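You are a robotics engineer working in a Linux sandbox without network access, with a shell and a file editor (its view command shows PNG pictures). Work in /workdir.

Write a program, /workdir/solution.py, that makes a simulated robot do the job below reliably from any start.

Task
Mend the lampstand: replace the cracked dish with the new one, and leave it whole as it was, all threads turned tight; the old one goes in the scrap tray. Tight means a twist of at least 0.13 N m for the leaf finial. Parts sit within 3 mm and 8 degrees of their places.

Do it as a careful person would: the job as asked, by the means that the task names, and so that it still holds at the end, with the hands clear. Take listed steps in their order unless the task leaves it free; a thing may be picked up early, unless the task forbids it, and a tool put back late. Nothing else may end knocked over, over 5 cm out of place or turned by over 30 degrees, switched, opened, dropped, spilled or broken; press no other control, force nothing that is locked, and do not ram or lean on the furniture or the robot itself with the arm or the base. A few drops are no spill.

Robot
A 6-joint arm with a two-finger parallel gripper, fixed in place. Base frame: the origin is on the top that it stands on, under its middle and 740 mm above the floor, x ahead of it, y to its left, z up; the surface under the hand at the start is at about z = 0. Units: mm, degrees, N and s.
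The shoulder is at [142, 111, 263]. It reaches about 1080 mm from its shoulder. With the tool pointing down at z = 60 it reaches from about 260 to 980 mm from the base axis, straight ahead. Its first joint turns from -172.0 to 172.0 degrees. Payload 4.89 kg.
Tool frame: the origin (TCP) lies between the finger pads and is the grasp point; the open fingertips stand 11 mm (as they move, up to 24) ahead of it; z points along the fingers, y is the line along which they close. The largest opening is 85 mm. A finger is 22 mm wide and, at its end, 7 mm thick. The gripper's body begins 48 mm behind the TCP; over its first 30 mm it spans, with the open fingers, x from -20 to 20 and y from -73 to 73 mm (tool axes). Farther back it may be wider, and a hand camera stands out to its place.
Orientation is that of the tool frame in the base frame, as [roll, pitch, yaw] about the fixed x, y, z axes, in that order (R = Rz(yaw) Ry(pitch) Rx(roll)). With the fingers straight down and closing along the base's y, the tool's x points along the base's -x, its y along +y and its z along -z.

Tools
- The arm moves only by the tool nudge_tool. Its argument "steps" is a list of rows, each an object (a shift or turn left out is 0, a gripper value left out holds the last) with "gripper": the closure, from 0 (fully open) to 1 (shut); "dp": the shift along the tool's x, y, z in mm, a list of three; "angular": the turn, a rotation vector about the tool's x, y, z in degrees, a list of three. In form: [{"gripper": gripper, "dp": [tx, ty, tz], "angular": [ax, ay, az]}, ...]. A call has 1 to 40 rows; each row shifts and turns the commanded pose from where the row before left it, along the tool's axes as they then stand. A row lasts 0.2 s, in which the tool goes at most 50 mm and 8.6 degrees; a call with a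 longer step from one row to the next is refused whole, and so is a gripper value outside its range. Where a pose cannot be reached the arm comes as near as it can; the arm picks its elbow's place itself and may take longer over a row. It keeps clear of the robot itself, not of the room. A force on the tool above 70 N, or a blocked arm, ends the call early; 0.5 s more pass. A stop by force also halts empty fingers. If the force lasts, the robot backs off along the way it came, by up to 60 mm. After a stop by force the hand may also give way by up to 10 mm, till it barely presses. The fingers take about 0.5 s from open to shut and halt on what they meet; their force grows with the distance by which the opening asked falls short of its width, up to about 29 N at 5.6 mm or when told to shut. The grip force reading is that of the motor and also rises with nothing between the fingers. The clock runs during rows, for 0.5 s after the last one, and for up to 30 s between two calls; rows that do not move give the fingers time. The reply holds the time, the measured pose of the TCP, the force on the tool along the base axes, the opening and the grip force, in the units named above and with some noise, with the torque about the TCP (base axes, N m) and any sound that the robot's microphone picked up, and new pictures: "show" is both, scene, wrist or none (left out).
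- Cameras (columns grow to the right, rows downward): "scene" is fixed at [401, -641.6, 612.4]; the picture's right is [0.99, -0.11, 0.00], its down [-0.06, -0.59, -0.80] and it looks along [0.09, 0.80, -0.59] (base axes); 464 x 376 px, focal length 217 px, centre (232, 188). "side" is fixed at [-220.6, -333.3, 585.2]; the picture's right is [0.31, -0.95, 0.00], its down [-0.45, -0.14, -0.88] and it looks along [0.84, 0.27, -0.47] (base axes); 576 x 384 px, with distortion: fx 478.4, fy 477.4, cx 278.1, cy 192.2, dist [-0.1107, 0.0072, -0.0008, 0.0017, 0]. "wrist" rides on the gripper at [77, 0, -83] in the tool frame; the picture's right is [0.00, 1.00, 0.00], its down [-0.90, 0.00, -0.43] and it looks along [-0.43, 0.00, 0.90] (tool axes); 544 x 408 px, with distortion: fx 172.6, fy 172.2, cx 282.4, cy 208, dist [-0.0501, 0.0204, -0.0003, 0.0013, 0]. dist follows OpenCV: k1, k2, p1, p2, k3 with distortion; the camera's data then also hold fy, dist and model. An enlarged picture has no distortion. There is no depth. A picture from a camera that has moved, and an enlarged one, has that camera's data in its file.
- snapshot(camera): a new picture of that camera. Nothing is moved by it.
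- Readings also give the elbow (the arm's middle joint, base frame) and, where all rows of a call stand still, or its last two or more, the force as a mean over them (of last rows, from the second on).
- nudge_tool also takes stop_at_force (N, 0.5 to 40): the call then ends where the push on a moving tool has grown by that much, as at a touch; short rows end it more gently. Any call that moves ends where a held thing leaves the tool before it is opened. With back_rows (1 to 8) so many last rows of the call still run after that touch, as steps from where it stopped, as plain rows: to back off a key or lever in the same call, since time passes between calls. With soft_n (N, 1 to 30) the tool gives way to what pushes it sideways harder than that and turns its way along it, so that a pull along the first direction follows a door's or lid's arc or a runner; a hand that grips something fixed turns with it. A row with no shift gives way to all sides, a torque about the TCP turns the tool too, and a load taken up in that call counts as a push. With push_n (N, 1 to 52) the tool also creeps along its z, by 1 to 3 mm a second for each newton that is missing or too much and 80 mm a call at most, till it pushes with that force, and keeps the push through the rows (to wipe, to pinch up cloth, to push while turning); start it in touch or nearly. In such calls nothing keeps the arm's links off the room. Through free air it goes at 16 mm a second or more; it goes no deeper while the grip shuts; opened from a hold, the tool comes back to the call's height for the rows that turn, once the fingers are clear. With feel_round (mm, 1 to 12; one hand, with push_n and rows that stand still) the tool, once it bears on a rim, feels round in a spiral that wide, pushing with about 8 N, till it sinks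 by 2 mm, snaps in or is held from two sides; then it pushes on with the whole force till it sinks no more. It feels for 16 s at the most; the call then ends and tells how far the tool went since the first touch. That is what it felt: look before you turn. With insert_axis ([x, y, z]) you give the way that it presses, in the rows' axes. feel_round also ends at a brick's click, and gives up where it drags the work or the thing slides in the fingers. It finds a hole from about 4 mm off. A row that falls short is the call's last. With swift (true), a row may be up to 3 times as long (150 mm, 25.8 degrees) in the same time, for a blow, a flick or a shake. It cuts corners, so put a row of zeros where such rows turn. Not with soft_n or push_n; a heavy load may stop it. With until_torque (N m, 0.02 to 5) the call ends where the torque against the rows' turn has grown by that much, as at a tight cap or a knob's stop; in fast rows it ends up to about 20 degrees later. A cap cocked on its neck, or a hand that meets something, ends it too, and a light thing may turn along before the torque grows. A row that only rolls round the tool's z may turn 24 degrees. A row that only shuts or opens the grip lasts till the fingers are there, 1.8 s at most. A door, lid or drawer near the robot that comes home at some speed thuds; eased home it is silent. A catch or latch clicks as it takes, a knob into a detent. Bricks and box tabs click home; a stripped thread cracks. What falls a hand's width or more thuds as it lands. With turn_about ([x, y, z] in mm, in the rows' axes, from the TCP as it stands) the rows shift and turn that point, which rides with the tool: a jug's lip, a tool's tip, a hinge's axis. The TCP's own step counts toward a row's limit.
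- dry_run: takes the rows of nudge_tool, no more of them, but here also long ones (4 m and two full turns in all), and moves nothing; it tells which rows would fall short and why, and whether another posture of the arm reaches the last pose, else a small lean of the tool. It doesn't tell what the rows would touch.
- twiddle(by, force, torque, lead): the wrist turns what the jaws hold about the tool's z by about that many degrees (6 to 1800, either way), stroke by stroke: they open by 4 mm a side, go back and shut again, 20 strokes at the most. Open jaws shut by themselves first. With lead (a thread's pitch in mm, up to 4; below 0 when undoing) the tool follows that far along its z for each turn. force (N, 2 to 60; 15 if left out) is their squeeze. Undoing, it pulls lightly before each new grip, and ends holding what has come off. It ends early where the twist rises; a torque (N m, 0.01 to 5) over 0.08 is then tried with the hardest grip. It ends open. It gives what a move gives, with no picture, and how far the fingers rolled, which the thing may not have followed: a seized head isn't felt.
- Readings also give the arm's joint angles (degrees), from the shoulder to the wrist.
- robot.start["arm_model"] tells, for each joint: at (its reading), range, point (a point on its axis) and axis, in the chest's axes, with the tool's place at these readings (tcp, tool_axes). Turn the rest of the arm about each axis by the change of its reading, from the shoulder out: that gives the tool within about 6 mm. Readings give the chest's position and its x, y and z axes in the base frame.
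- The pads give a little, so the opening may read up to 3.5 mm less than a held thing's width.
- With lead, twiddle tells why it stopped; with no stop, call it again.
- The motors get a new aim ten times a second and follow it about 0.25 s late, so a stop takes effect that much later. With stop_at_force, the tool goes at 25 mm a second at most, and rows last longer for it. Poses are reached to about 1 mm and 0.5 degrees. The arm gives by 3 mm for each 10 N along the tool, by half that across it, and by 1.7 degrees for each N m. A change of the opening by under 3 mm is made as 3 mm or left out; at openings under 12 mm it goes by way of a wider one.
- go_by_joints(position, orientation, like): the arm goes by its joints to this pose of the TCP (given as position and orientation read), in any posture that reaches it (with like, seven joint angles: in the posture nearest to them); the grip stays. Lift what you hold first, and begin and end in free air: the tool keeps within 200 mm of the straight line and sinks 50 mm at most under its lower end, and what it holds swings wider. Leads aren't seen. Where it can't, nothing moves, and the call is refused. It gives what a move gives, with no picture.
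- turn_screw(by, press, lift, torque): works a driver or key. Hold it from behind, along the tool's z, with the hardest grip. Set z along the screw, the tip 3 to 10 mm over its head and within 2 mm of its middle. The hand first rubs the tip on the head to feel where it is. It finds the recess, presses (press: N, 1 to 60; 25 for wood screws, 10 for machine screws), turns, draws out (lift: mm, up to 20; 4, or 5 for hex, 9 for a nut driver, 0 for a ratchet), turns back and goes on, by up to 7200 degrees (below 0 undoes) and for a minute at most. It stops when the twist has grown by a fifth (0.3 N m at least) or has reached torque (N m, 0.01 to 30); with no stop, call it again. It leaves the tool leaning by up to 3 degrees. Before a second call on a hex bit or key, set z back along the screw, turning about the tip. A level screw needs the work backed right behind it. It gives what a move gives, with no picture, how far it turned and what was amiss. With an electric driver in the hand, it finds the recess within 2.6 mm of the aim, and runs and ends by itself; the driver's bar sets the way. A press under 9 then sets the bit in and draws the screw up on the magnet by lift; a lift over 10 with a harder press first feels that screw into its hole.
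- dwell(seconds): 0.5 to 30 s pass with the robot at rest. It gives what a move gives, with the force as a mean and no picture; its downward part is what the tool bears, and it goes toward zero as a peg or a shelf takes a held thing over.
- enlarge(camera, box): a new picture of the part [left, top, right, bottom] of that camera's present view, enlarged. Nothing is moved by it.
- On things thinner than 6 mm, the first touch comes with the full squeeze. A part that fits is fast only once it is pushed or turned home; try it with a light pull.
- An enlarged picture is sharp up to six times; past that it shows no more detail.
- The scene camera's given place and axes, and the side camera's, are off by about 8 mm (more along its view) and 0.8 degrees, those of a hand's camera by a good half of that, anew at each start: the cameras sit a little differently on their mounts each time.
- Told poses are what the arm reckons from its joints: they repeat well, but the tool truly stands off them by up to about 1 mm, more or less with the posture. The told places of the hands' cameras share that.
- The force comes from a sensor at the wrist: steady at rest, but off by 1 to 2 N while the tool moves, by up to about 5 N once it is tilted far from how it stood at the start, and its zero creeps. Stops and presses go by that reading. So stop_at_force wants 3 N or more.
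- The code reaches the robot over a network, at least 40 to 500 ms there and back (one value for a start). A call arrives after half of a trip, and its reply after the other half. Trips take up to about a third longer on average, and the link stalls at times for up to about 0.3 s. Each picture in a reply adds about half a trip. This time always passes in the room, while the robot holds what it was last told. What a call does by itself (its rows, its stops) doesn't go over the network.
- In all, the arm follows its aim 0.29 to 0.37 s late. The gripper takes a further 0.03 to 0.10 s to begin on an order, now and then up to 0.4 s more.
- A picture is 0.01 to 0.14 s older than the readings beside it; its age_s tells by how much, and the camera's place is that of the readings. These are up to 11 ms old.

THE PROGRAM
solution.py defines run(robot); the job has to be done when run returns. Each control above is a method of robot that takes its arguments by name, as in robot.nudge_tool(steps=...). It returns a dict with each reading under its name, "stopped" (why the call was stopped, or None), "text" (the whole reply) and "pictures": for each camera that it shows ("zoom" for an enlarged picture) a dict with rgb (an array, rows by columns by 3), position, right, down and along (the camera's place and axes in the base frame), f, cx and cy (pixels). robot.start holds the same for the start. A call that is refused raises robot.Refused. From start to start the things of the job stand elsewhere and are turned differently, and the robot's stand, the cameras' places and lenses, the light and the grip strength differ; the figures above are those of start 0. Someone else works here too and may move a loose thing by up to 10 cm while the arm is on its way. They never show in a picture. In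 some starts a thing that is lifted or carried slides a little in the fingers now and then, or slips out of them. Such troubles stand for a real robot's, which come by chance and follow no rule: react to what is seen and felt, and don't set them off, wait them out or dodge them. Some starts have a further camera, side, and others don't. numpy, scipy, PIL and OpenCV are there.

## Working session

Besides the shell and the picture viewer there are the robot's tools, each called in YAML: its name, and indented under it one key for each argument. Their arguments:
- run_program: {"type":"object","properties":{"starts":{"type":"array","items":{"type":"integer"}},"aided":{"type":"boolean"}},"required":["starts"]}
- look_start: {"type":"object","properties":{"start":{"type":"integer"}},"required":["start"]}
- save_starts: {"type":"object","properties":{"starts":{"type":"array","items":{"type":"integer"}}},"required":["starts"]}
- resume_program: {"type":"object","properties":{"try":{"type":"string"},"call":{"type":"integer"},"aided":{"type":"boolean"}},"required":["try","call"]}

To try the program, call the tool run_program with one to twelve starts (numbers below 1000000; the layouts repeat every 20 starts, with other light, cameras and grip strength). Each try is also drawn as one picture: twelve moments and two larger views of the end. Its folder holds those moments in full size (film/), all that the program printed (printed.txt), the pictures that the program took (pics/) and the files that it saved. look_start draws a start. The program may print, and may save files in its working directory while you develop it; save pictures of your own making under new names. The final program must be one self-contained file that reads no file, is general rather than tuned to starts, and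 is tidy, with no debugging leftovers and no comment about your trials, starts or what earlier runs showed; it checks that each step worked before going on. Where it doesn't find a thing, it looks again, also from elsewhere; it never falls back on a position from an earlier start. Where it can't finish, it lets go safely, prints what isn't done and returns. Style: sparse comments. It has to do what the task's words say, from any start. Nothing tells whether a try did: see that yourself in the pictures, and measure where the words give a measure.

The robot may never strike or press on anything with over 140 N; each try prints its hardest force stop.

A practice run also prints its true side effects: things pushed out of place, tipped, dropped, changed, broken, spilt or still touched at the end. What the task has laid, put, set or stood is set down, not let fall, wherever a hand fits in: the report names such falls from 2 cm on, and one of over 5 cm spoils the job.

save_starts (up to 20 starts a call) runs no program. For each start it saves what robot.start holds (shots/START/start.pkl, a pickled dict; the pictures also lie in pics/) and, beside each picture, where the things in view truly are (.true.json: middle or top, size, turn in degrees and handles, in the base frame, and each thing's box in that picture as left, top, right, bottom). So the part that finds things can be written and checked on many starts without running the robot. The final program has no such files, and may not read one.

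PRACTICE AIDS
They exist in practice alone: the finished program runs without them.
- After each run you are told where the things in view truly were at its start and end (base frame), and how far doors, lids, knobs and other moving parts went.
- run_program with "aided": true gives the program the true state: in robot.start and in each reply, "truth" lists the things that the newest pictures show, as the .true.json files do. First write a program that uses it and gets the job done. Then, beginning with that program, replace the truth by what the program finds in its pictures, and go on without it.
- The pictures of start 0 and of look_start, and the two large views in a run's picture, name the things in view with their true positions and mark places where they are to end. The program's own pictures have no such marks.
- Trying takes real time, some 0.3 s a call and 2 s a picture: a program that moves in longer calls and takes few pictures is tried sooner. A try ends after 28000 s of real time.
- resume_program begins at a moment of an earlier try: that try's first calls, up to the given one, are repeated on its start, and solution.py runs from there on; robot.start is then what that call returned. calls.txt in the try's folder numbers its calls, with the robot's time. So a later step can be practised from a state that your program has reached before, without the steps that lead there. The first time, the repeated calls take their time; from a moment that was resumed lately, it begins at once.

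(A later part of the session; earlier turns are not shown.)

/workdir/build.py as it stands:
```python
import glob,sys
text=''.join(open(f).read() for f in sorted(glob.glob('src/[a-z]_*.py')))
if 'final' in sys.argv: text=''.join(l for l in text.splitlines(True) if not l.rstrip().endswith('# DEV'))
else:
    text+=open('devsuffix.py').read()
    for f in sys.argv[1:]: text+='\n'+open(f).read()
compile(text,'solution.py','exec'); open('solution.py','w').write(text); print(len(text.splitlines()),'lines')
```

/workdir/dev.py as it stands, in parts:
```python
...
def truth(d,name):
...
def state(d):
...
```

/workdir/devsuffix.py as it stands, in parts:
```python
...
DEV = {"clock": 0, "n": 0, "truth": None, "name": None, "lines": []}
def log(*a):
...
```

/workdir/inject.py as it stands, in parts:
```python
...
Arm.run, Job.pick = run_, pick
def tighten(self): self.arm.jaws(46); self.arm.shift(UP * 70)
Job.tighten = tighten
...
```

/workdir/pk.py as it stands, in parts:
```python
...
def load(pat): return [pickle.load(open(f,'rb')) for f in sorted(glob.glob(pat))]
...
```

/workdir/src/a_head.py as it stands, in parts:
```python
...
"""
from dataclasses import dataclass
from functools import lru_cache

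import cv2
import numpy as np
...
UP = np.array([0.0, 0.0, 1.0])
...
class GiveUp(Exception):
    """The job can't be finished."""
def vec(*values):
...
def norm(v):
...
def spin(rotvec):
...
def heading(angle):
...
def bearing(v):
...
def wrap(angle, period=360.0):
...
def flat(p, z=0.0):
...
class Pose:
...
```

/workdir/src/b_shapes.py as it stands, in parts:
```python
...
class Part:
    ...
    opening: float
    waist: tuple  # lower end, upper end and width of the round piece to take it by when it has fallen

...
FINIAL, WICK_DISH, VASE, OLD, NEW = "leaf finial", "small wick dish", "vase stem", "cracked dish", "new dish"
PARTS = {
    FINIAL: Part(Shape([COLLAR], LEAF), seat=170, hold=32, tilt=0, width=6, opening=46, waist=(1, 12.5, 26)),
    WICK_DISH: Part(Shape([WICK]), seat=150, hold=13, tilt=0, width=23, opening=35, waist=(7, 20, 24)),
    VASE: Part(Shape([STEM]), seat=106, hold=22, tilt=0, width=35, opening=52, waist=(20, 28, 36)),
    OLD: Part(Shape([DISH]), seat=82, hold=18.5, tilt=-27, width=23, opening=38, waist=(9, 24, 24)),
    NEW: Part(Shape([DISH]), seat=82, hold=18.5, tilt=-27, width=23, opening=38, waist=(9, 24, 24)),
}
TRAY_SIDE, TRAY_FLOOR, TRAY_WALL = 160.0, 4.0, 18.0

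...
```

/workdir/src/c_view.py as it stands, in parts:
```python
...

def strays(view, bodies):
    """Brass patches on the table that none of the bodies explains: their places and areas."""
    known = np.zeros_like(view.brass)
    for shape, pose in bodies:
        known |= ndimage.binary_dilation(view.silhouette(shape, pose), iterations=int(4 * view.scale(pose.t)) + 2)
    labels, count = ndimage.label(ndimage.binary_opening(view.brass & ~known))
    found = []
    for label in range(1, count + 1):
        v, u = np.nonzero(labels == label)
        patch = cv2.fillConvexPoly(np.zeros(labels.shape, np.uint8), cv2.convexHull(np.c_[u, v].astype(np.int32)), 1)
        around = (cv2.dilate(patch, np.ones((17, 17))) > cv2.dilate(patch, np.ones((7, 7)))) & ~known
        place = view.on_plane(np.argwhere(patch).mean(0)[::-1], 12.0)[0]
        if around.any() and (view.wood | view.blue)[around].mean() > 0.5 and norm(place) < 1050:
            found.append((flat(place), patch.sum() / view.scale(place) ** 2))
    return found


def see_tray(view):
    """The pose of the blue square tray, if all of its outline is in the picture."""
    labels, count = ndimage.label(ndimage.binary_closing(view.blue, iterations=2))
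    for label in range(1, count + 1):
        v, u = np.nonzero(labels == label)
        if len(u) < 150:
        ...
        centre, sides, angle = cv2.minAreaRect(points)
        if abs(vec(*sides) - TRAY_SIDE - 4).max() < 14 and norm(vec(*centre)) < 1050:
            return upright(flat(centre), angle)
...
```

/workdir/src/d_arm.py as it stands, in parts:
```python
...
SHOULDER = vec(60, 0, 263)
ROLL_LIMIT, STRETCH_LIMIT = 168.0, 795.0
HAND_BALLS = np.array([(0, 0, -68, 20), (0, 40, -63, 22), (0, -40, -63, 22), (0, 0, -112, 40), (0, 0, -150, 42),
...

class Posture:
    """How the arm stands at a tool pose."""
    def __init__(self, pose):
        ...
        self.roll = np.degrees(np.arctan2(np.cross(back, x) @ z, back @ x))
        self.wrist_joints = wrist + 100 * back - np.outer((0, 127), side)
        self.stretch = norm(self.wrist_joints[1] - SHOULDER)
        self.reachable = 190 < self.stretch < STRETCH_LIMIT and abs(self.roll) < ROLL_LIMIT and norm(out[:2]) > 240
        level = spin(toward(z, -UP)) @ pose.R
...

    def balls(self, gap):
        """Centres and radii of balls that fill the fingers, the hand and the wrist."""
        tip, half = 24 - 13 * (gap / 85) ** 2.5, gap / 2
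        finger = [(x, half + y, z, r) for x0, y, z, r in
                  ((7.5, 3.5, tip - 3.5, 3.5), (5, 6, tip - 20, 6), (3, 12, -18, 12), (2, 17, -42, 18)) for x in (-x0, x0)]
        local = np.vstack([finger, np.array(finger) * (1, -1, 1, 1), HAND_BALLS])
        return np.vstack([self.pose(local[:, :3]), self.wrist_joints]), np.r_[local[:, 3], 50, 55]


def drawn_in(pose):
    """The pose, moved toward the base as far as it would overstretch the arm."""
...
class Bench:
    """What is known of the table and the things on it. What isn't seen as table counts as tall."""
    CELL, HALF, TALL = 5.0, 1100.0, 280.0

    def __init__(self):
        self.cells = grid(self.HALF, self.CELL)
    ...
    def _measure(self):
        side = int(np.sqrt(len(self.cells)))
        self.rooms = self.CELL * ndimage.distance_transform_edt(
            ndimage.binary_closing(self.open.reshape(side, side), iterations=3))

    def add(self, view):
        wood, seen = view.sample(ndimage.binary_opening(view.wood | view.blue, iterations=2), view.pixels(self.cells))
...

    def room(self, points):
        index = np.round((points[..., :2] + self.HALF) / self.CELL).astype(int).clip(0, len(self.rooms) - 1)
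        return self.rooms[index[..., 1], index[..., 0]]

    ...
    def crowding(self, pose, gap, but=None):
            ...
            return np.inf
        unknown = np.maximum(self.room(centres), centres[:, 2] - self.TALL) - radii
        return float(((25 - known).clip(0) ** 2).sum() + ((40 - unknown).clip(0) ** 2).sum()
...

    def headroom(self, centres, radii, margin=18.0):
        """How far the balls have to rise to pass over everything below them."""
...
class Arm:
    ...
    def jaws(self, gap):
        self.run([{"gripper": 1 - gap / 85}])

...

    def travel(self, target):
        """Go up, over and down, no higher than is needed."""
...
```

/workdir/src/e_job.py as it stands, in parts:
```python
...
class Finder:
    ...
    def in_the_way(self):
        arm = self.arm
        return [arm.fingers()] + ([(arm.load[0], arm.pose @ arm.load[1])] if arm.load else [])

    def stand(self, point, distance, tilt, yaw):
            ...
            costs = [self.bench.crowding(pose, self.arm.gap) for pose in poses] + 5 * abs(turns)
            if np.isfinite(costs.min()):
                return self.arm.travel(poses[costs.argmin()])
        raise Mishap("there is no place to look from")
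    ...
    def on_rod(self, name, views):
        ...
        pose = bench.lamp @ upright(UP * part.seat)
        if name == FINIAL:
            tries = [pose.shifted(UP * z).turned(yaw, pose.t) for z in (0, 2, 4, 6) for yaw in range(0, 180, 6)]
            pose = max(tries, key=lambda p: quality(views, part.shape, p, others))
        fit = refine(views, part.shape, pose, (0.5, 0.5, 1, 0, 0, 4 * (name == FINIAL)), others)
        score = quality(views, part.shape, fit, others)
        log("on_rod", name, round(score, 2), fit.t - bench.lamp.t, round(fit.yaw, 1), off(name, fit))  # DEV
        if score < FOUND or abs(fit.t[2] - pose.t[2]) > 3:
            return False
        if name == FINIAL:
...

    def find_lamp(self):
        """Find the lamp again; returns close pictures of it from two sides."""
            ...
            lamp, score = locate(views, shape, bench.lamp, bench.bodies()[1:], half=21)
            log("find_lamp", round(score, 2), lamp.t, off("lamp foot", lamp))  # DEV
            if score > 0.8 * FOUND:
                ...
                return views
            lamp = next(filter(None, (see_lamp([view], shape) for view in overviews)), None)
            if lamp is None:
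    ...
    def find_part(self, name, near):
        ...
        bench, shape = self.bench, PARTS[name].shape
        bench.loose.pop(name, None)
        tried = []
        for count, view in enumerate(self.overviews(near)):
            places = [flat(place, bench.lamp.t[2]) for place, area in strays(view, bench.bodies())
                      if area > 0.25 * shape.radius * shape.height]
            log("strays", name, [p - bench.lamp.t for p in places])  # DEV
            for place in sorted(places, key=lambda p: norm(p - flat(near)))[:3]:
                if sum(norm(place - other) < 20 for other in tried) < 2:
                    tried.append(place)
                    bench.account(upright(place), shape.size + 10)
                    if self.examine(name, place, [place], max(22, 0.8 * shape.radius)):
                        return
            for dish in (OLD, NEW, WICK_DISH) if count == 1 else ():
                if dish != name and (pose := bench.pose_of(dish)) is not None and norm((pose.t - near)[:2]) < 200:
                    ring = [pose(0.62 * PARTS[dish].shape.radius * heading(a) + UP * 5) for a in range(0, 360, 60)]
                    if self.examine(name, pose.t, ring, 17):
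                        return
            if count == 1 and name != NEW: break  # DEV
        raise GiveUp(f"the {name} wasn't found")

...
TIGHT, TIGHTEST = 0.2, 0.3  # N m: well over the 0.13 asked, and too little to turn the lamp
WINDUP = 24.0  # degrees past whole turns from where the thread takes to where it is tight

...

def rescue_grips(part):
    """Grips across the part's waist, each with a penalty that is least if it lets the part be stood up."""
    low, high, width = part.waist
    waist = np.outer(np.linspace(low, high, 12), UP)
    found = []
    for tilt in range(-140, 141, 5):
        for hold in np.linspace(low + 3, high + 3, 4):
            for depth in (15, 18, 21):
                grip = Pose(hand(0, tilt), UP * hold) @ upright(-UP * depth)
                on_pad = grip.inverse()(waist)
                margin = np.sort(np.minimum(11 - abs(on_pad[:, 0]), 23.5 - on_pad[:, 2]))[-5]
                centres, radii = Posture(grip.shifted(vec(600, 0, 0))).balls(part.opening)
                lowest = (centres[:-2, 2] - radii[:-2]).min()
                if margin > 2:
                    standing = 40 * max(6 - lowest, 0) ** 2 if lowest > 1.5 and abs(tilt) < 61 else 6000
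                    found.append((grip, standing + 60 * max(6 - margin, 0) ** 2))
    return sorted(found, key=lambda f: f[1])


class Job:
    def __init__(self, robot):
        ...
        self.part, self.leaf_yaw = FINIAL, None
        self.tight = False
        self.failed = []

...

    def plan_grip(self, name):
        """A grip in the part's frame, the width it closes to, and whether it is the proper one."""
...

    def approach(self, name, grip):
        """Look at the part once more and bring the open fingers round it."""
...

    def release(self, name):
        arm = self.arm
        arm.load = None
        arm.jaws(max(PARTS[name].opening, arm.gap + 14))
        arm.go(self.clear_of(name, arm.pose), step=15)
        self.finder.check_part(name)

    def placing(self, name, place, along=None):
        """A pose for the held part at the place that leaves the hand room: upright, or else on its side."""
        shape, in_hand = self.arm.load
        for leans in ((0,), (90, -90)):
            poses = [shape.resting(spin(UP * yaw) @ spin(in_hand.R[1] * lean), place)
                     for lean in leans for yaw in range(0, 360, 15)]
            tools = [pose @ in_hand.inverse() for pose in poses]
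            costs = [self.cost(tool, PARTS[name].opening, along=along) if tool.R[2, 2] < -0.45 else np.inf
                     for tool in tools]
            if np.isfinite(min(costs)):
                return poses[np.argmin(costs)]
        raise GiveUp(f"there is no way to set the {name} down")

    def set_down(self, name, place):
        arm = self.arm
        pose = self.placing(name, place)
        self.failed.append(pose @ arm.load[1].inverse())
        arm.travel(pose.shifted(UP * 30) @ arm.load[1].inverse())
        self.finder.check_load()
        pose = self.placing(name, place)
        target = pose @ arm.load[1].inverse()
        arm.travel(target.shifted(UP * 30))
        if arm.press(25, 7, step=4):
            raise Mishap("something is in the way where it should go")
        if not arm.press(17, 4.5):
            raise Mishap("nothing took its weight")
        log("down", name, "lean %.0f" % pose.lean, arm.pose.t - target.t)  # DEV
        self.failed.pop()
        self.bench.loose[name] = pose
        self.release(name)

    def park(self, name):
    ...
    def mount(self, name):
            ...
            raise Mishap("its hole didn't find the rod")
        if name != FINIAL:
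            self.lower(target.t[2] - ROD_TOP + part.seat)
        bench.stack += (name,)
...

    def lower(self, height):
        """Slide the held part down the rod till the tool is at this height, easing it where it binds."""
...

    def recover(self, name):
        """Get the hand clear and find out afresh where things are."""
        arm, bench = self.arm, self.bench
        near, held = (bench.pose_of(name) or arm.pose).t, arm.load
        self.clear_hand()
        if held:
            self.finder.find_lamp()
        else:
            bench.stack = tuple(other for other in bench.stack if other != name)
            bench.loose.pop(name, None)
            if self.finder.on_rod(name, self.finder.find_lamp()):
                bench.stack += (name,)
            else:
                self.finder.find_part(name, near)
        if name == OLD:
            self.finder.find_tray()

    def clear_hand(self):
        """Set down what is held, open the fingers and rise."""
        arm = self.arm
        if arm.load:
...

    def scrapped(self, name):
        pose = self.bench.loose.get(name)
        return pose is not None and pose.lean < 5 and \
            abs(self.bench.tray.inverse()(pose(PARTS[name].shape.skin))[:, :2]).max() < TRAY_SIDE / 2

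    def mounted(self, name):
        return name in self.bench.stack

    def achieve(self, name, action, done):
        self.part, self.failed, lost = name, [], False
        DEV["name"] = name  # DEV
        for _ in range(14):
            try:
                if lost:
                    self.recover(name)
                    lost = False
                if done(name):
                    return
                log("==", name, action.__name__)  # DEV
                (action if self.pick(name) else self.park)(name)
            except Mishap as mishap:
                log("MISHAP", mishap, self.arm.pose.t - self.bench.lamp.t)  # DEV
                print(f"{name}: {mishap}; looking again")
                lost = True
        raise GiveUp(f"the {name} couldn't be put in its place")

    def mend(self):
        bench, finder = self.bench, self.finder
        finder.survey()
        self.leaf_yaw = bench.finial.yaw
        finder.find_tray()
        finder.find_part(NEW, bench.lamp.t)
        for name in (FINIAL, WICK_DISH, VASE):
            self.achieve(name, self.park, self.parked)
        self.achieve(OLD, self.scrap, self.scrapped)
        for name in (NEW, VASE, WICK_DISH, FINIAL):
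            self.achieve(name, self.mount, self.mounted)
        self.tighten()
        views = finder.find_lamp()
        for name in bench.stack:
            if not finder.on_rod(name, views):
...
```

```bash
cd /workdir && cp -r src src_bak1 && cat > edit1.py <<'E'
def sub(f, old, new, count=1):
    s = open(f).read(); assert s.count(old) >= 1, (f, old[:60]); open(f, 'w').write(s.replace(old, new, count))
def between(f, a, b, new):
    s = open(f).read(); i = s.index(a); j = s.index(b, i) if b else len(s); open(f, 'w').write(s[:i] + new + s[j:])
E
python - <<'E'
exec(open('edit1.py').read())
B,C,D,J=['src/'+x for x in ('b_shapes.py','c_view.py','d_arm.py','e_job.py')]
sub(B,"    waist: tuple  # lower end, upper end and width of the round piece to take it by when it has fallen","    waists: list  # lower end, upper end and width of the round pieces to take it by when it has fallen")
between(B,"PARTS = {","TRAY_SIDE",'''PARTS = {
    FINIAL: Part(Shape([COLLAR], LEAF), seat=170, hold=32, tilt=0, width=6, opening=46, waists=[(1, 12.5, 26)]),
    WICK_DISH: Part(Shape([WICK]), seat=150, hold=13, tilt=0, width=23, opening=35, waists=[(7, 20, 24), (9, 11, 72)]),
    VASE: Part(Shape([STEM]), seat=106, hold=22, tilt=0, width=35, opening=52, waists=[(20, 28, 36)]),
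    OLD: Part(Shape([DISH]), seat=82, hold=18.5, tilt=-27, width=23, opening=38, waists=[(9, 24, 24)]),
}
PARTS[NEW] = PARTS[OLD]
''')
between(C,"def strays(","def see_tray",'''def strays(view, bodies):
    """Patches on the table that none of the bodies explains: their places and areas."""
    known = np.zeros_like(view.brass)
    for shape, pose in bodies:
        known |= ndimage.binary_dilation(view.silhouette(shape, pose), iterations=int(4 * view.scale(pose.t)) + 2)
    plain = view.wood | view.blue
    labels = ndimage.label(ndimage.binary_opening(plain, iterations=2) | known)[0]
    table = labels == np.bincount(labels[labels > 0], minlength=1).argmax()
    found = []
    for mask in (ndimage.binary_fill_holes(table) & ~plain, view.brass):
        labels, count = ndimage.label(ndimage.binary_opening(mask & ~known))
        for label in range(1, count + 1):
            hull = cv2.convexHull(np.argwhere(labels.T == label).astype(np.int32))
            patch = cv2.fillConvexPoly(np.zeros(labels.shape, np.uint8), hull, 1)
            around = (cv2.dilate(patch, np.ones((17, 17))) > cv2.dilate(patch, np.ones((7, 7)))) & ~known
            place = view.on_plane(np.argwhere(patch).mean(0)[::-1], 12.0)[0]
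            if around.any() and table[around].mean() > 0.5 and norm(place) < 1050:
                found.append((flat(place), patch.sum() / view.scale(place) ** 2))
    return found


''')
sub(D,'''class Posture:''','''def fingertip(gap):
    """How far the fingertips stand ahead of the TCP."""
    return 24 - 13 * (gap / 85) ** 2.5


@lru_cache(256)
def hand_balls(gap):
    """Balls (x, y, z, radius) that fill the fingers and the hand, in the tool frame."""
    tip = fingertip(gap)
    finger = np.array([(x, gap / 2 + y, z, r) for x0, y, z, r in
                       ((7.5, 3.5, tip - 3.5, 3.5), (5, 6, tip - 20, 6), (3, 12, -18, 12), (2, 17, -42, 18))
                       for x in (-x0, x0)])
    return np.vstack([finger, finger * (1, -1, 1, 1), HAND_BALLS])


class Posture:''')
between(D,"        self.wrist_joints = wrist","        self.reachable",'''        self.wrist = np.array([wrist + along * back - across * side
                               for along, across in ((50, 0), (100, 0), (100, 63), (100, 127))])
        self.stretch = norm(self.wrist[-1] - SHOULDER)
''')
between(D,"    def balls(self, gap):","def drawn_in",'''    def balls(self, gap):
        """Centres and radii of balls that fill the hand, the wrist and the near end of the forearm."""
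        inward = (SHOULDER - self.wrist[-1]) / self.stretch
        rise = np.arccos(np.clip((FOREARM ** 2 + self.stretch ** 2 - UPPER_ARM ** 2) / (2 * FOREARM * self.stretch), -1, 1))
        forearm = self.wrist[-1] + np.outer((70, 140, 210), spin(heading(self.base + 90) * np.degrees(rise)) @ inward)
        local = hand_balls(gap)
        return np.vstack([self.pose(local[:, :3]), self.wrist, forearm]), np.r_[local[:, 3], 45, 50, 50, 55, 45, 45, 45]


''')
sub(D,"ROLL_LIMIT, STRETCH_LIMIT","UPPER_ARM, FOREARM = 425.0, 392.0\nROLL_LIMIT, STRETCH_LIMIT")
between(D,"        self.rooms = self.CELL","    def add(",'''        free = ndimage.binary_closing(self.open.reshape(side, side), iterations=3)
        self.rooms = self.CELL * ndimage.distance_transform_edt(free)
        if free.any():
            self.rooms -= self.CELL * ndimage.distance_transform_edt(~free)

''')
sub(D,'''    def room(self, points):
''','''    def room(self, points):
        """The distance to the edge of the free table; below 0 outside it."""
''')
between(D,"        unknown = np.maximum(self.room","    def headroom",'''        room = self.room(centres)
        unknown = np.maximum(room.clip(0), centres[:, 2] - self.TALL) - radii
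        afield = norm(centres[:, :2] - np.outer(self._along(centres), self.lamp.t[:2])) - self.ROAM
        walled = np.minimum(afield, 20 - room) + radii
        return float(sum((x.clip(0) ** 2).sum() for x in (25 - known, 40 - unknown, walled))
                     + max(posture.stretch - 700, 0))

    def _along(self, points):
        """How far the points lie on the way from the base to the lamp, from 0 to 1."""
        return (points[:, :2] @ self.lamp.t[:2] / norm(self.lamp.t[:2]) ** 2).clip(0, 1)

''')
sub(D,'''    CELL, HALF, TALL = 5.0, 1100.0, 280.0
''','''    CELL, HALF, TALL = 5.0, 1100.0, 280.0
    ROAM = 290.0  # farther than this from the line between base and lamp, it may be a wall
''')
sub(D,'''self.run([{"gripper": 1 - gap / 85}])''','''self.run([{"gripper": max(0.0, 1 - gap / 85)}])''')
sub(D,'''    def travel(self, target):''','''    def can_reach(self, target):
        """Ask the robot whether it gets to the pose by way of free air."""
        ends = [drawn_in(Pose(pose.R, flat(pose.t, 300))) for pose in (self.pose, target)]
        rows = rows_through([self.pose] + path(*ends, 100)[:-1:4] + [ends[1], target])
        return "fall short" not in self.robot.dry_run(steps=rows)["text"]

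    def travel(self, target):''')

sub(J,'''            if np.isfinite(costs.min()):
                return self.arm.travel''','''            if costs.min() > 1500: log("STAND", inward, round(min(costs.min(), 1e6)), turns[costs.argmin()], point - self.bench.lamp.t)  # DEV
            if np.isfinite(costs.min()):
                return self.arm.travel''')
between(J,"    def find_lamp(self):","            log(\"find_lamp\"",'''    def find_lamp(self, perhaps=()):
        """Find the lamp again, perhaps with a further part on it; returns close pictures from two sides."""
        bench = self.bench
        shapes = [lamp_shape(stack) for stack in {bench.stack, bench.stack + perhaps}]
        overviews = self.overviews(bench.lamp.t)
        while True:
            views = []
            for turn in (50, -50):
                self.stand(bench.lamp(UP * 150), 255, 25, bearing(bench.lamp.t) - 15 + turn)
                views.append(self.arm.zoom(bench.lamp(UP * 125), 115))
            lamp, score = max((locate(views, shape, bench.lamp, bench.bodies()[1:], half=21) for shape in shapes),
                              key=lambda fit: fit[1])
''')
sub(J,"lamp = next(filter(None, (see_lamp([view], shape) for view in overviews)), None)","lamp = next(filter(None, (see_lamp([view], shape) for view in overviews for shape in shapes)), None)")
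between(J,"            places = [flat(place, bench.lamp.t[2]) for place, area","            for dish in (OLD",'''            places = [flat(place, bench.lamp.t[2]) for place, area in strays(view, bench.bodies())
                      if 0.25 * shape.radius * shape.height < area < 8 * shape.size ** 2 and norm(place - flat(near)) < 450]
            log("strays", name, [p - bench.lamp.t for p in places])  # DEV
            fresh = len(tried)
            for place in sorted(places, key=lambda p: norm(p - flat(near))):
                close = [i for i, other in enumerate(tried) if norm(place - other) < 20]
                if len(close) < 2 and max(close, default=-1) < fresh and len(tried) < fresh + 3:
                    tried.append(place)
                    bench.account(upright(place), shape.size + 10)
                    if self.examine(name, place, [place], max(22, 0.8 * shape.radius)):
                        return
''')
sub(J,"            if count == 1 and name != NEW: break  # DEV\n","")
between(J,"def rescue_grips","class Job",'''def rescue_grips(part):
    """Grips across the part's waists with their widths, each with a penalty that is least if it can be stood up."""
    found = []
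    for low, high, width in part.waists:
        waist, tip, balls = np.outer(np.linspace(low, high, 12), UP), fingertip(width), hand_balls(width)
        for tilt, hold, depth in product(range(-140, 141, 5), np.linspace(low - 5, high + 3, 6), (3, 5.5, 8)):
            grip = Pose(hand(0, tilt), UP * hold) @ upright(UP * (depth - tip))
            on_pad = grip.inverse()(waist)
            margin = np.sort(np.minimum(11 - abs(on_pad[:, 0]), tip - on_pad[:, 2]))[-5]
            lowest = (grip(balls[:, :3])[:, 2] - balls[:, 3]).min()
            if margin > 2:
                stands = lowest > 1.5 and abs(tilt) <= STEEPEST
                penalty = 40 * max(6 - lowest, 0) ** 2 if stands else 9000 + 20 * abs(tilt)
                found.append((penalty + 60 * max(6 - margin, 0) ** 2, grip, width))
    return sorted(found, key=lambda f: f[0])


''')
sub(J,"WINDUP = 24.0","STEEPEST = 62.0  # the most that the hand leans\nWINDUP = 24.0")
sub('src/a_head.py',"from functools import lru_cache\n","from functools import lru_cache\nfrom itertools import product\n")
between(J,"    def plan_grip(self, name):","    def approach(",'''    def cheapest(self, tools, costs):
        """The index of the best tool pose, or None; the robot is asked about those that lean far."""
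        for index in np.argsort(costs)[:25]:
            if np.isfinite(costs[index]) and (tools[index].lean > 150 or self.arm.can_reach(tools[index])):
                return index
        return None

    def plan_grip(self, name):
        """A grip in the part's frame, the width it closes to, and whether it is the proper one."""
        part, pose = PARTS[name], self.bench.pose_of(name)
        if pose.lean < 5:
            grips = proper_grips(part)
            costs = [self.cost(pose @ g, part.opening, name, self.way_out(name, pose @ g)) for g in grips]
            if np.isfinite(min(costs)):
                return grips[np.argmin(costs)], part.width, True
        best = {}
        for penalty, grip, width in rescue_grips(part) if name in self.bench.loose else ():
            opening = min(width + 16, 85)
            for turn in range(0, 360, 10):
                turned = upright(0 * UP, turn) @ grip
                tool = pose @ turned
                kind = tuple(np.round(tool.R[:, ::2].ravel() * 4))
                if tool.lean > 180 - STEEPEST and abs(tool.R[2, 1]) < 0.6 and penalty < best.get(kind, (np.inf,))[0]:
                    closed = tool @ upright(UP * (fingertip(width) - fingertip(opening)))
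                    cost = penalty + 4000 * tool.R[2, 1] ** 2 + self.cost(closed, opening)
                    if cost < best.get(kind, (np.inf,))[0]:
                        best[kind] = cost, turned, width
        found = list(best.values())
        index = self.cheapest([pose @ grip for _, grip, _ in found], [cost for cost, _, _ in found])
        if index is None:
            raise GiveUp(f"the {name} lies where the fingers can't take it")
        log("rescue", round(found[index][0]), "of", len(found), "lean %.0f" % (180 - (pose @ found[index][1]).lean), "to part %.0f" % (180 - found[index][1].lean), found[index][1](UP * 18), found[index][2])  # DEV
        return *found[index][1:], False

''')
sub(J,'''        bench.loose.pop(name, None)
        arm.load, start''','''        bench.loose.pop(name, None)
        self.laid.discard(name)
        arm.load, start''')
between(J,"    def release(self, name):","    def set_down",'''    def release(self, name):
        arm, pose = self.arm, self.bench.pose_of(name)
        arm.load = None
        arm.jaws(max(PARTS[name].opening, arm.gap + 14))
        arm.go(self.clear_of(name, arm.pose), step=15)
        if pose.lean < 5:
            self.finder.check_part(name)
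        else:
            self.clear_hand()
            self.finder.find_part(name, pose.t)

    def placing(self, name, place, along=None):
        """A pose for the held part at the place that leaves the hand room: upright, or else as near it as can be."""
        shape, in_hand = self.arm.load
        squat = shape.radius > shape.height  # rights itself if set on its edge
        for lean in (0,) if along is not None else (0, 30, 45, 60, 70, 80) if squat else (0, 90):
            poses = [shape.resting(spin(UP * yaw) @ spin(in_hand.R[1] * side), place)
                     for side in {lean, -lean} for yaw in range(0, 360, 15)]
            tools = [pose @ in_hand.inverse() for pose in poses]
            costs = [self.cost(tool, max(PARTS[name].opening, self.arm.gap), along=along)
                     if tool.lean > 178 - STEEPEST else np.inf for tool in tools]
            if lean == 90:
                costs = np.add(costs, [self.cost_to_raise(pose) for pose in poses])
            if (index := self.cheapest(tools, costs)) is not None:
                return poses[index]
        raise GiveUp(f"there is no way to set the {name} down")

    def cost_to_raise(self, pose):
        """How badly a lying pose suits the leaning grip that will stand the part up."""
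        yaw, place = bearing(pose.R[:, 2]), pose.t + UP * 25
        return min(30000, *(self.cost(Pose(axes, place), 40) for axes in (hand(yaw, -55), hand(yaw + 180, 55))))

''')
sub(J,'''        self.bench.loose[name] = pose
        self.release(name)''','''        self.bench.loose[name] = pose
        self.laid.add(name)
        self.release(name)''')
between(J,'''        if name != FINIAL:
            self.lower(''',"    def lower(",'''        if name == FINIAL:
            bench.stack += (name,)
            return self.tighten()
        self.lower(target.t[2] - ROD_TOP + part.seat)
        bench.stack += (name,)
        self.release(name)

''')
sub(J,"        self.tight = False\n        self.failed = []","        self.tight = False\n        self.laid, self.failed = set(), []")
sub(J,"        arm = self.arm\n        self.tight = False\n        for count","        arm = self.arm\n        for count")
between(J,"    def recover(self, name):","    def clear_hand",'''    def recover(self, name):
        """Get the hand clear and find out afresh where things are."""
        arm, bench, finder = self.arm, self.bench, self.finder
        near, held = (bench.pose_of(name) or arm.pose).t, arm.load
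        self.clear_hand()
        if held:
            finder.find_lamp()
        else:
            bench.stack = tuple(other for other in bench.stack if other != name)
            bench.loose.pop(name, None)
            fits = all(PARTS[other].seat < PARTS[name].seat for other in bench.stack)
            views = finder.find_lamp((name,) if fits else ())
            if fits and finder.on_rod(name, views):
                bench.stack += (name,)
            else:
                finder.find_part(name, near)
        if name == OLD:
            finder.find_tray()

''')
between(J,"    def scrapped(self, name):",None,'''    def scrapped(self, name):
        pose = self.bench.loose.get(name)
        return pose is not None and name in self.laid and pose.lean < 5 and \\
            abs(self.bench.tray.inverse()(pose(PARTS[name].shape.skin))[:, :2]).max() < TRAY_SIDE / 2

    def mounted(self, name):
        return name in self.bench.stack and (name != FINIAL or self.tight)

    def achieve(self, name, action, done, lost=False):
        """Take the part and act with it till it is done, looking afresh after each mishap."""
        self.part, self.failed = name, []
        DEV["name"] = name  # DEV
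        for _ in range(14):
            try:
                if lost:
                    self.recover(name)
                    lost = False
                if done(name):
                    return
                log("==", name, action.__name__)  # DEV
                if action == self.mount and name in self.bench.stack:
                    self.arm.jaws(PARTS[name].opening)
                    self.approach(name, self.plan_grip(name)[0])
                    self.tighten()
                elif self.pick(name):
                    action(name)
                else:
                    self.park(name)
            except Mishap as mishap:
                log("MISHAP", mishap, self.arm.pose.t - self.bench.lamp.t)  # DEV
                print(f"{name}: {mishap}; looking again")
                lost = True
        raise GiveUp(f"the {name} couldn't be put in its place")

    def mend(self):
        bench, finder = self.bench, self.finder
        finder.survey()
        self.leaf_yaw = bench.finial.yaw
        finder.find_tray()
        finder.find_part(NEW, bench.lamp.t)
        for name in (FINIAL, WICK_DISH, VASE):
            self.achieve(name, self.park, self.parked)
        try:
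            self.achieve(OLD, self.scrap, self.scrapped)
        except GiveUp as reason:
            if OLD in bench.stack:
                raise
            print(f"{reason}; going on with the lampstand")
            self.clear_hand()
        for name in MENDED:
            self.achieve(name, self.mount, self.mounted)
        self.inspect()

    def inspect(self):
        """Look the finished work over."""
        bench, finder = self.bench, self.finder
        views = finder.find_lamp()
        for name in bench.stack:
            if not finder.on_rod(name, views):
                raise GiveUp(f"the {name} isn't seen in its place")
        log("END", round(wrap(bench.finial.yaw - self.leaf_yaw, 180), 1), bench.finial.t)  # DEV
        if self.scrapped(OLD):
            finder.find_tray()
            try:
                finder.check_part(OLD)
            except Mishap:
                finder.find_part(OLD, bench.tray.t)
            self.achieve(OLD, self.scrap, self.scrapped)

    def undone(self):
        steps = [(f"putting the {name} on", name in self.bench.stack) for name in MENDED]
        steps += [("tightening the finial", self.tight), ("scrapping the cracked dish", self.scrapped(OLD))]
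        return [step for step, done in steps if not done]

    def give_up(self):
        """Let go safely, on the spot if the held part can't be parked."""
        arm = self.arm
        for _ in range(2):
            with suppress(GiveUp, Mishap, arm.robot.Refused):
                return self.clear_hand()
            with suppress(Mishap, arm.robot.Refused):
                if arm.load:
                    arm.press(arm.pose.t[2], 6, step=4)
            arm.load = None


def run(robot):
    job = Job(robot)
    try:
        job.mend()
    except (GiveUp, Mishap, robot.Refused) as reason:
        log("FAIL", reason)  # DEV
        print(f"Stopped: {reason}.")
        job.give_up()
        print("Not done: " + ", ".join(job.undone() or ["the last check"]) + ".")
    else:
        print("Not done: " + ", ".join(job.undone()) + "." if job.undone() else
              "Done: the new dish is on, the finial is tight and the cracked dish is in the tray.")
''')
sub('src/a_head.py',"from dataclasses import","from contextlib import suppress\nfrom dataclasses import")
sub(B,"PARTS = {","MENDED = (NEW, VASE, WICK_DISH, FINIAL)\nPARTS = {")
sub('inject.py',"self.arm.shift(UP * 70)","self.arm.shift(UP * 70); self.tight = True")
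E
python build.py inject.py && cat > t5.py <<'E'
from dev import *
for f in ['runs/014_start5/d073*','runs/013_start8/d023*','runs/014_start0/d030*','runs/014_start3/d021*','runs/014_start2/d052*']:
    d=load(f)[0]; v,b,w=state(d)
    print(f, [(p[:2].round(),round(a)) for p,a in strays(v,b.bodies()) if a>150], (truth(d,d['name']) or {}).get('centre'))
for n in PARTS: print(n,len(rescue_grips(PARTS[n])))
P=Posture(Pose(hand(-40),vec(600,-300,50))); print(P.balls(30)[0][-7:])
E
python t5.py
```

```text
1571 lines
runs/014_start5/d073* [(array([ 338., -422.]), 1002)] [342.0, -420.0, 22.0]
runs/013_start8/d023* [(array([446., 429.]), 8804), (array([ 682., -167.]), 1443), (array([ 681., -167.]), 1328)] [677.0, -167.0, 17.0]
runs/014_start0/d030* [(array([ 402., -169.]), 4175), (array([783., 138.]), 759), (array([720.,  -3.]), 198), (array([855., 138.]), 320), (array([762., -26.]), 448), (array([ 743., -119.]), 9102), (array([885., 115.]), 242), (array([870., -19.]), 545), (array([ 848., -188.]), 156), (array([ 402., -168.]), 3928)] [399.0, -168.0, 10.0]
runs/014_start3/d021* [(array([ 391., -344.]), 1164), (array([ 391., -344.]), 1058)] [390.0, -338.0, 9.0]
runs/014_start2/d052* [(array([ 667., -225.]), 6926), (array([ 818., -242.]), 28039), (array([ 667., -225.]), 6691)] [654.0, -224.0, 23.0]
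leaf finial 842
small wick dish 1738
vase stem 893
cracked dish 787
new dish 787
[[ 562.6  -266.81  292.  ]
 [ 525.2  -233.63  292.  ]
 [ 483.39 -280.75  292.  ]
 [ 440.91 -328.63  292.  ]
 [ 407.77 -300.52  346.88]
 [ 374.63 -272.42  401.76]
 [ 341.49 -244.31  456.64]]
```

```bash
cd /workdir && python - <<'E'
exec(open('edit1.py').read())
J='src/e_job.py'
between(J,"            places = [flat(place, bench.lamp.t[2]) for place, area","                close = [i",'''            patches = [(norm(place - flat(near)), abs(np.log(area / np.pi / shape.radius ** 2)), place)
                       for place, area in strays(view, bench.bodies())]
            places = [flat(place, bench.lamp.t[2]) for away, misfit, place in
                      sorted(patches, key=lambda p: p[0] + 200 * p[1]) if away < 450 and misfit < 1.6]
            log("strays", name, [p - bench.lamp.t for p in places])  # DEV
            fresh = len(tried)
            for place in places:
''')
E
grep -n "snapshot\|enlarge" runs/014_start0/calls.txt | sed -n '28,31p' | cut -c1-120
cat > mkres.py <<'E'
import sys,glob,pickle,re,numpy as np
run,n=sys.argv[1],int(sys.argv[2])
d=pickle.load(open(glob.glob(f'runs/{run}/d{n:03d}_*')[0],'rb'))
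calls=[l for l in open(f'runs/{run}/calls.txt') if re.search('snapshot|enlarge',l) and 'scene' not in l]
print(calls[n-1][:80])
P=lambda p:'None' if p is None else f'Pose(np.array({p[0].tolist()}),np.array({p[1].tolist()}))'
open('res.py','w').write(f'''
def mend(self):
    b=self.bench; self.arm.mount=np.array({d['mount'].tolist()}); b.lamp={P(d['lamp'])}; b.tray={P(d['tray'])}; b.stack={d['stack']!r}; b.finial={P(d['finial'])}
    b.loose={{{', '.join(f"{k!r}:{P(v)}" for k,v in d['loose'].items())}}}
    self.leaf_yaw=b.finial.yaw; b.account(b.lamp,110)
    b.add(View(self.arm.robot.start["pictures"]["wrist"],self.arm.mount)); b.account(b.tray,125)
    for k,p in b.loose.items(): b.account(p,PARTS[k].shape.size+10)
    name=DEV["name"]={d['name']!r}
    self.finder.find_part(name,self.arm.pose.t)
    self.achieve(name,self.park,self.parked)
    log("END",name)
Job.mend=mend
''')
E
python mkres.py 014_start0 30; python build.py res.py
```

```text
178:178 331.9 s enlarge
182:182 338.9 s enlarge
184:184 343.8 s snapshot
186:186 348.8 s enlarge
184 343.8 s snapshot

1561 lines
```

resume_program:
  try: "014_start0"
  call: 184
  aided: true

```text
start 0: the program ran to its end; ended at 408 s after 22 calls; force stops 0; side effects: none; picture: runs/016_start0/film.png
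truly, at the start (base frame, mm): new dish middle [833.0, -119.0, 12.0], turned -90.0 degrees; vase stem middle [600.0, -90.0, 128.0], turned 0.0 degrees; small wick dish middle [600.0, -90.0, 160.0], turned 0.0 degrees; leaf finial middle [600.0, -90.0, 199.0], turned 0.0 degrees; cracked dish middle [600.0, -90.0, 94.0], turned 0.0 degrees; scrap tray top [800.0, 55.0, 4.0], turned 0.0 degrees; leaflet middle [418.0, 140.0, 133.0], turned -10.0 degrees; lamp foot middle [600.0, -90.0, 90.0], turned 0.0 degrees
truly, at the end (base frame, mm): new dish middle [833.0, -119.0, 12.0], turned -90.0 degrees; vase stem middle [601.0, -91.0, 128.0], turned 1.0 degrees; small wick dish middle [437.0, -176.0, 10.0], turned 140.0 degrees; leaf finial middle [553.0, -265.0, 29.0], turned -167.0 degrees; cracked dish middle [601.0, -91.0, 94.0], turned 0.0 degrees; scrap tray top [800.0, 55.0, 4.0], turned 0.0 degrees; lamp foot middle [601.0, -91.0, 90.0], turned 0.0 degrees; leaflet middle [418.0, 140.0, 133.0], turned -10.0 degrees; scrap tray middle [800.0, 55.0, 9.0], turned 0.0 degrees
Stopped: there is no way to set the small wick dish down.
Not done: putting the new dish on, putting the small wick dish on, putting the leaf finial on, tightening the finial, scrapping the cracked dish.
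```

```bash
cd /workdir && cut -c1-170 runs/016_start0/log.txt; python pk.py 3 0.8 'runs/016_start0/d00[5-9]*'
```

```text
 345 #1 strays small wick dish [array([-199.9,  -77. ,    0. ]), array([-199.9,  -76.5,    0. ]), array([226.7,  81.1,   0. ])]
 359 #4 examine small wick dish 0.9 [-200.8  -77.3   10.4] lean 179 T:[ 1.7 -1.  -0.3] tilt 180 yaw 141.0
 359 #4 == small wick dish park
 359 #4 rescue 14222 of 76 lean 44 to part 135 [-7.4 -1.3 11.5] 72
 388 #5 part small wick dish 0.84 [-0.9  0.3  0. ] T:[ 0.8 -0.7 -0.3] tilt 180 yaw 141.0
 394 #5 close 72 71.3 [ 0.4 -0.5  5.8]
 399 #5 park small wick dish [-156.5  -93.3    0.7] 220.73740054644117
 399 #5 FAIL there is no way to set the small wick dish down
 399 #5 park small wick dish [-156.5  -93.3    0.7] 220.73740054644117
 407 #5 STOP [ 464.5 -180.2   35.6] stopped in row 2: the held thing left the tool; the commanded pose is 
 408 #5 SHORT [-0.7  0.2 47.4] stopped in row 2: the held thing left the tool; the commanded pose is now the measured one
```

View /workdir/v/a.png

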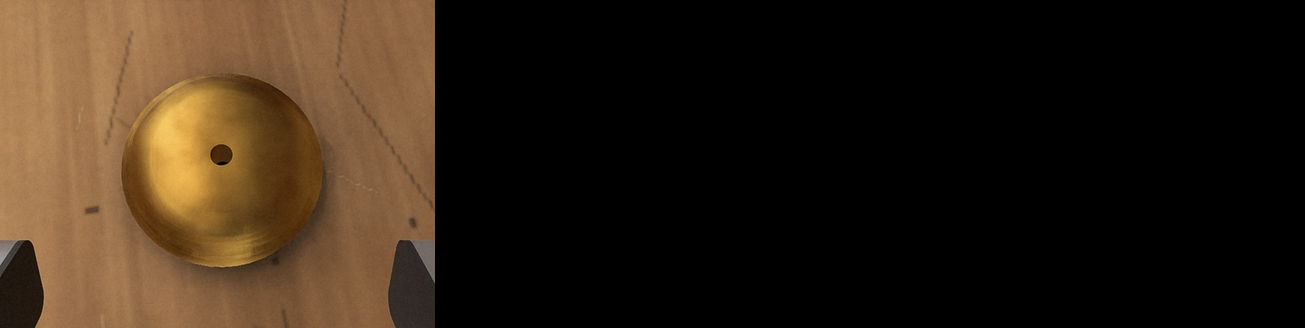

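```bash
cd /workdir && python - <<'E'
exec(open('edit1.py').read())
J='src/e_job.py'
between(J,"def rescue_grips","class Job",'''def set_down_leans(shape):
    """The leans at which to let a part go, best first; a squat one rights itself from its edge."""
    return (0, 30, 45, 60, 70, 80) if shape.radius > shape.height else (0, 90)


def rescue_grips(part):
    """Grips across the part's waists with their widths, each with a penalty that is least if it can be stood up."""
    found = []
    for low, high, width in part.waists:
        waist, tip, balls = np.outer(np.linspace(low, high, 12), UP), fingertip(width), hand_balls(width)
        for tilt, hold, depth in product(range(-140, 141, 5), np.linspace(low - 5, high + 3, 6), (3, 5.5, 8)):
            grip = Pose(hand(0, tilt), UP * hold) @ upright(UP * (depth - tip))
            on_pad = grip.inverse()(waist)
            margin = np.sort(np.minimum(11 - abs(on_pad[:, 0]), tip - on_pad[:, 2]))[-5]
            for lean in set_down_leans(part.shape) if margin > 2 else ():
                tool = part.shape.resting(spin(vec(0, np.copysign(lean, tilt), 0)), 0 * UP) @ grip
                lowest = (tool(balls[:, :3])[:, 2] - balls[:, 3]).min()
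                if lowest > 2 and tool.lean > 180 - STEEPEST:
                    penalty = (9000 + 40 * lean) * (lean > 0) + 40 * max(6 - lowest, 0) ** 2
                    found.append((penalty + 60 * max(6 - margin, 0) ** 2, grip, width))
                    break
    return sorted(found, key=lambda f: f[0])


''')
sub(J,'''        squat = shape.radius > shape.height  # rights itself if set on its edge
        for lean in (0,) if along is not None else (0, 30, 45, 60, 70, 80) if squat else (0, 90):''','''        for lean in set_down_leans(shape) if along is None else (0,):''')
E
cat > t5.py <<'E'
from dev import *
for n in (FINIAL,WICK_DISH,VASE,OLD):
    G=rescue_grips(PARTS[n]); seen={}
    for p,g,w in G:
        t=round(np.degrees(np.arctan2(g.R[0,2],-g.R[2,2]))); seen.setdefault((w,t),round(p))
    print(n,len(G),[(k,v) for k,v in sorted(seen.items()) if abs(k[1])>=40 and k[1]%10==0])
E
python t5.py; python build.py res.py
```

```text
leaf finial 662 [((26, -140), 12605), ((26, -130), 12629), ((26, -120), 12600), ((26, -110), 12601), ((26, -100), 12602), ((26, -90), 12600), ((26, -80), 12602), ((26, -70), 12601), ((26, -60), 504), ((26, -50), 689), ((26, -40), 941), ((26, 40), 941), ((26, 50), 12629), ((26, 60), 12600), ((26, 70), 12601), ((26, 80), 12602), ((26, 90), 12600), ((26, 100), 12602), ((26, 110), 12601), ((26, 120), 12600), ((26, 130), 12629)]
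small wick dish 1697 [((24, -140), 12200), ((24, -130), 11800), ((24, -120), 11400), ((24, -110), 11400), ((24, -100), 10800), ((24, -90), 10200), ((24, -80), 10200), ((24, -70), 10200), ((24, -60), 0), ((24, -50), 4), ((24, -40), 30), ((24, 40), 30), ((24, 50), 10200), ((24, 60), 10200), ((24, 70), 10200), ((24, 80), 10200), ((24, 90), 10800), ((24, 100), 11227), ((24, 110), 11400), ((24, 120), 11800), ((24, 130), 12200), ((72, -140), 12200), ((72, -130), 11800), ((72, -120), 11400), ((72, -110), 11400), ((72, -100), 10800), ((72, -90), 10200), ((72, -80), 10200), ((72, -70), 10200), ((72, -60), 10200), ((72, -50), 759), ((72, -40), 612), ((72, 40), 612), ((72, 50), 10200), ((72, 60), 10200), ((72, 70), 10200), ((72, 80), 10800), ((72, 90), 10800), ((72, 100), 11400), ((72, 110), 11400), ((72, 120), 11800), ((72, 130), 12200)]
vase stem 881 [((36, -140), 12600), ((36, -130), 12600), ((36, -120), 12600), ((36, -110), 12600), ((36, -100), 12600), ((36, -90), 12600), ((36, -80), 12600), ((36, -70), 12600), ((36, -60), 0), ((36, -50), 0), ((36, -40), 0), ((36, 40), 0), ((36, 50), 0), ((36, 60), 12600), ((36, 70), 12600), ((36, 80), 12600), ((36, 90), 12600), ((36, 100), 12600), ((36, 110), 12600), ((36, 120), 12600), ((36, 130), 12600)]
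cracked dish 787 [((24, -140), 12200), ((24, -130), 11800), ((24, -120), 11400), ((24, -110), 11400), ((24, -100), 10800), ((24, -90), 10200), ((24, -80), 10200), ((24, -70), 10200), ((24, -60), 0), ((24, -50), 0), ((24, -40), 0), ((24, 40), 0), ((24, 50), 708), ((24, 60), 10200), ((24, 70), 10200), ((24, 80), 10200), ((24, 90), 10800), ((24, 100), 10800), ((24, 110), 11400), ((24, 120), 11400), ((24, 130), 11800), ((24, 140), 12200)]
1567 lines
```

resume_program:
  try: "014_start0"
  call: 184
  aided: true

```text
start 0: the program ran to its end; ended at 443 s after 43 calls; force stops 0; side effects: none; picture: runs/017_start0/film.png
truly, at the start (base frame, mm): new dish middle [833.0, -119.0, 12.0], turned -90.0 degrees; vase stem middle [600.0, -90.0, 128.0], turned 0.0 degrees; small wick dish middle [600.0, -90.0, 160.0], turned 0.0 degrees; leaf finial middle [600.0, -90.0, 199.0], turned 0.0 degrees; cracked dish middle [600.0, -90.0, 94.0], turned 0.0 degrees; scrap tray top [800.0, 55.0, 4.0], turned 0.0 degrees; leaflet middle [418.0, 140.0, 133.0], turned -10.0 degrees; lamp foot middle [600.0, -90.0, 90.0], turned 0.0 degrees
truly, at the end (base frame, mm): new dish middle [833.0, -119.0, 12.0], turned -90.0 degrees; vase stem middle [601.0, -91.0, 128.0], turned 1.0 degrees; small wick dish middle [422.0, -201.0, 10.0], turned -41.0 degrees; leaf finial middle [553.0, -265.0, 29.0], turned -167.0 degrees; cracked dish middle [601.0, -91.0, 94.0], turned 0.0 degrees; scrap tray top [800.0, 55.0, 4.0], turned 0.0 degrees; lamp foot middle [601.0, -91.0, 90.0], turned 0.0 degrees; leaflet middle [418.0, 140.0, 133.0], turned -10.0 degrees
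Not done: putting the new dish on, putting the small wick dish on, putting the leaf finial on, tightening the finial, scrapping the cracked dish.
```

```bash
cd /workdir && cut -c1-170 runs/017_start0/log.txt
```

```text
 345 #1 strays small wick dish [array([-199.4,  -77.1,    0. ]), array([-199.2,  -76.9,    0. ]), array([210.8,  68.7,   0. ])]
 359 #4 examine small wick dish 0.89 [-200.7  -77.3   10.4] lean 179 T:[ 1.8 -1.  -0.3] tilt 180 yaw 141.0
 359 #4 == small wick dish park
 359 #4 rescue 14847 of 42 lean 40 to part 140 [ 2.3 -6.4 12.1] 72
 383 #5 part small wick dish 0.83 [-0.2  1.3  0. ] T:[ 1.6  0.4 -0.3] tilt 180 yaw 141.0
 389 #5 close 72 69.5 [-1.8  0.2 -2.1]
 394 #5 park small wick dish [-156.5  -93.3    0.7] 220.73740054644117
 405 #6 load 0.78 [-0.3 -0.4 -1.5] [-0.1  0.2  0.4] T:[-0.7 -0.3 -0.6] tilt 80 yaw -38.0
 415 #6 down small wick dish lean 80 [-0.3  0.  -0.9]
 429 #7 strays small wick dish [array([-177.1, -109.3,    0. ]), array([-177.2, -109.1,    0. ]), array([117.5, 161.4,   0. ])]
 442 #10 examine small wick dish 0.91 [-177.8 -110.7    9.7] lean 0 T:[ 1.7 -1.4 -1. ] tilt 0 yaw -41.0
 442 #10 END small wick dish
```

```bash
cd /workdir && python mkres.py 014_start3 21; python build.py res.py
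```

```text
142 294.1 s snapshot

1567 lines
```

resume_program:
  try: "014_start3"
  call: 142
  aided: true

```text
start 3: the program ran to its end; ended at 1364 s after 438 calls; force stops 0; side effects: none; picture: runs/018_start3/film.png
truly, at the start (base frame, mm): new dish middle [540.0, -534.0, 12.0], turned 170.0 degrees; vase stem middle [502.0, -276.0, 128.0], turned -45.0 degrees; small wick dish middle [502.0, -276.0, 160.0], turned -45.0 degrees; leaf finial middle [502.0, -276.0, 199.0], turned -45.0 degrees; cracked dish middle [502.0, -276.0, 94.0], turned -45.0 degrees; scrap tray top [746.0, -314.0, 4.0], turned -45.0 degrees; leaflet middle [592.0, -4.0, 133.0], turned -42.0 degrees
truly, at the end (base frame, mm): new dish middle [540.0, -534.0, 12.0], turned 170.0 degrees; vase stem middle [502.0, -275.0, 128.0], turned -45.0 degrees; small wick dish middle [502.0, -275.0, 160.0], turned -45.0 degrees; leaf finial middle [320.0, -305.0, 9.0], turned 135.0 degrees; cracked dish middle [502.0, -275.0, 94.0], turned -45.0 degrees; scrap tray top [746.0, -314.0, 4.0], turned -45.0 degrees; lamp foot middle [502.0, -275.0, 90.0], turned -45.0 degrees
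Stopped: the leaf finial couldn't be put in its place.
Not done: putting the new dish on, putting the leaf finial on, tightening the finial, scrapping the cracked dish.
```

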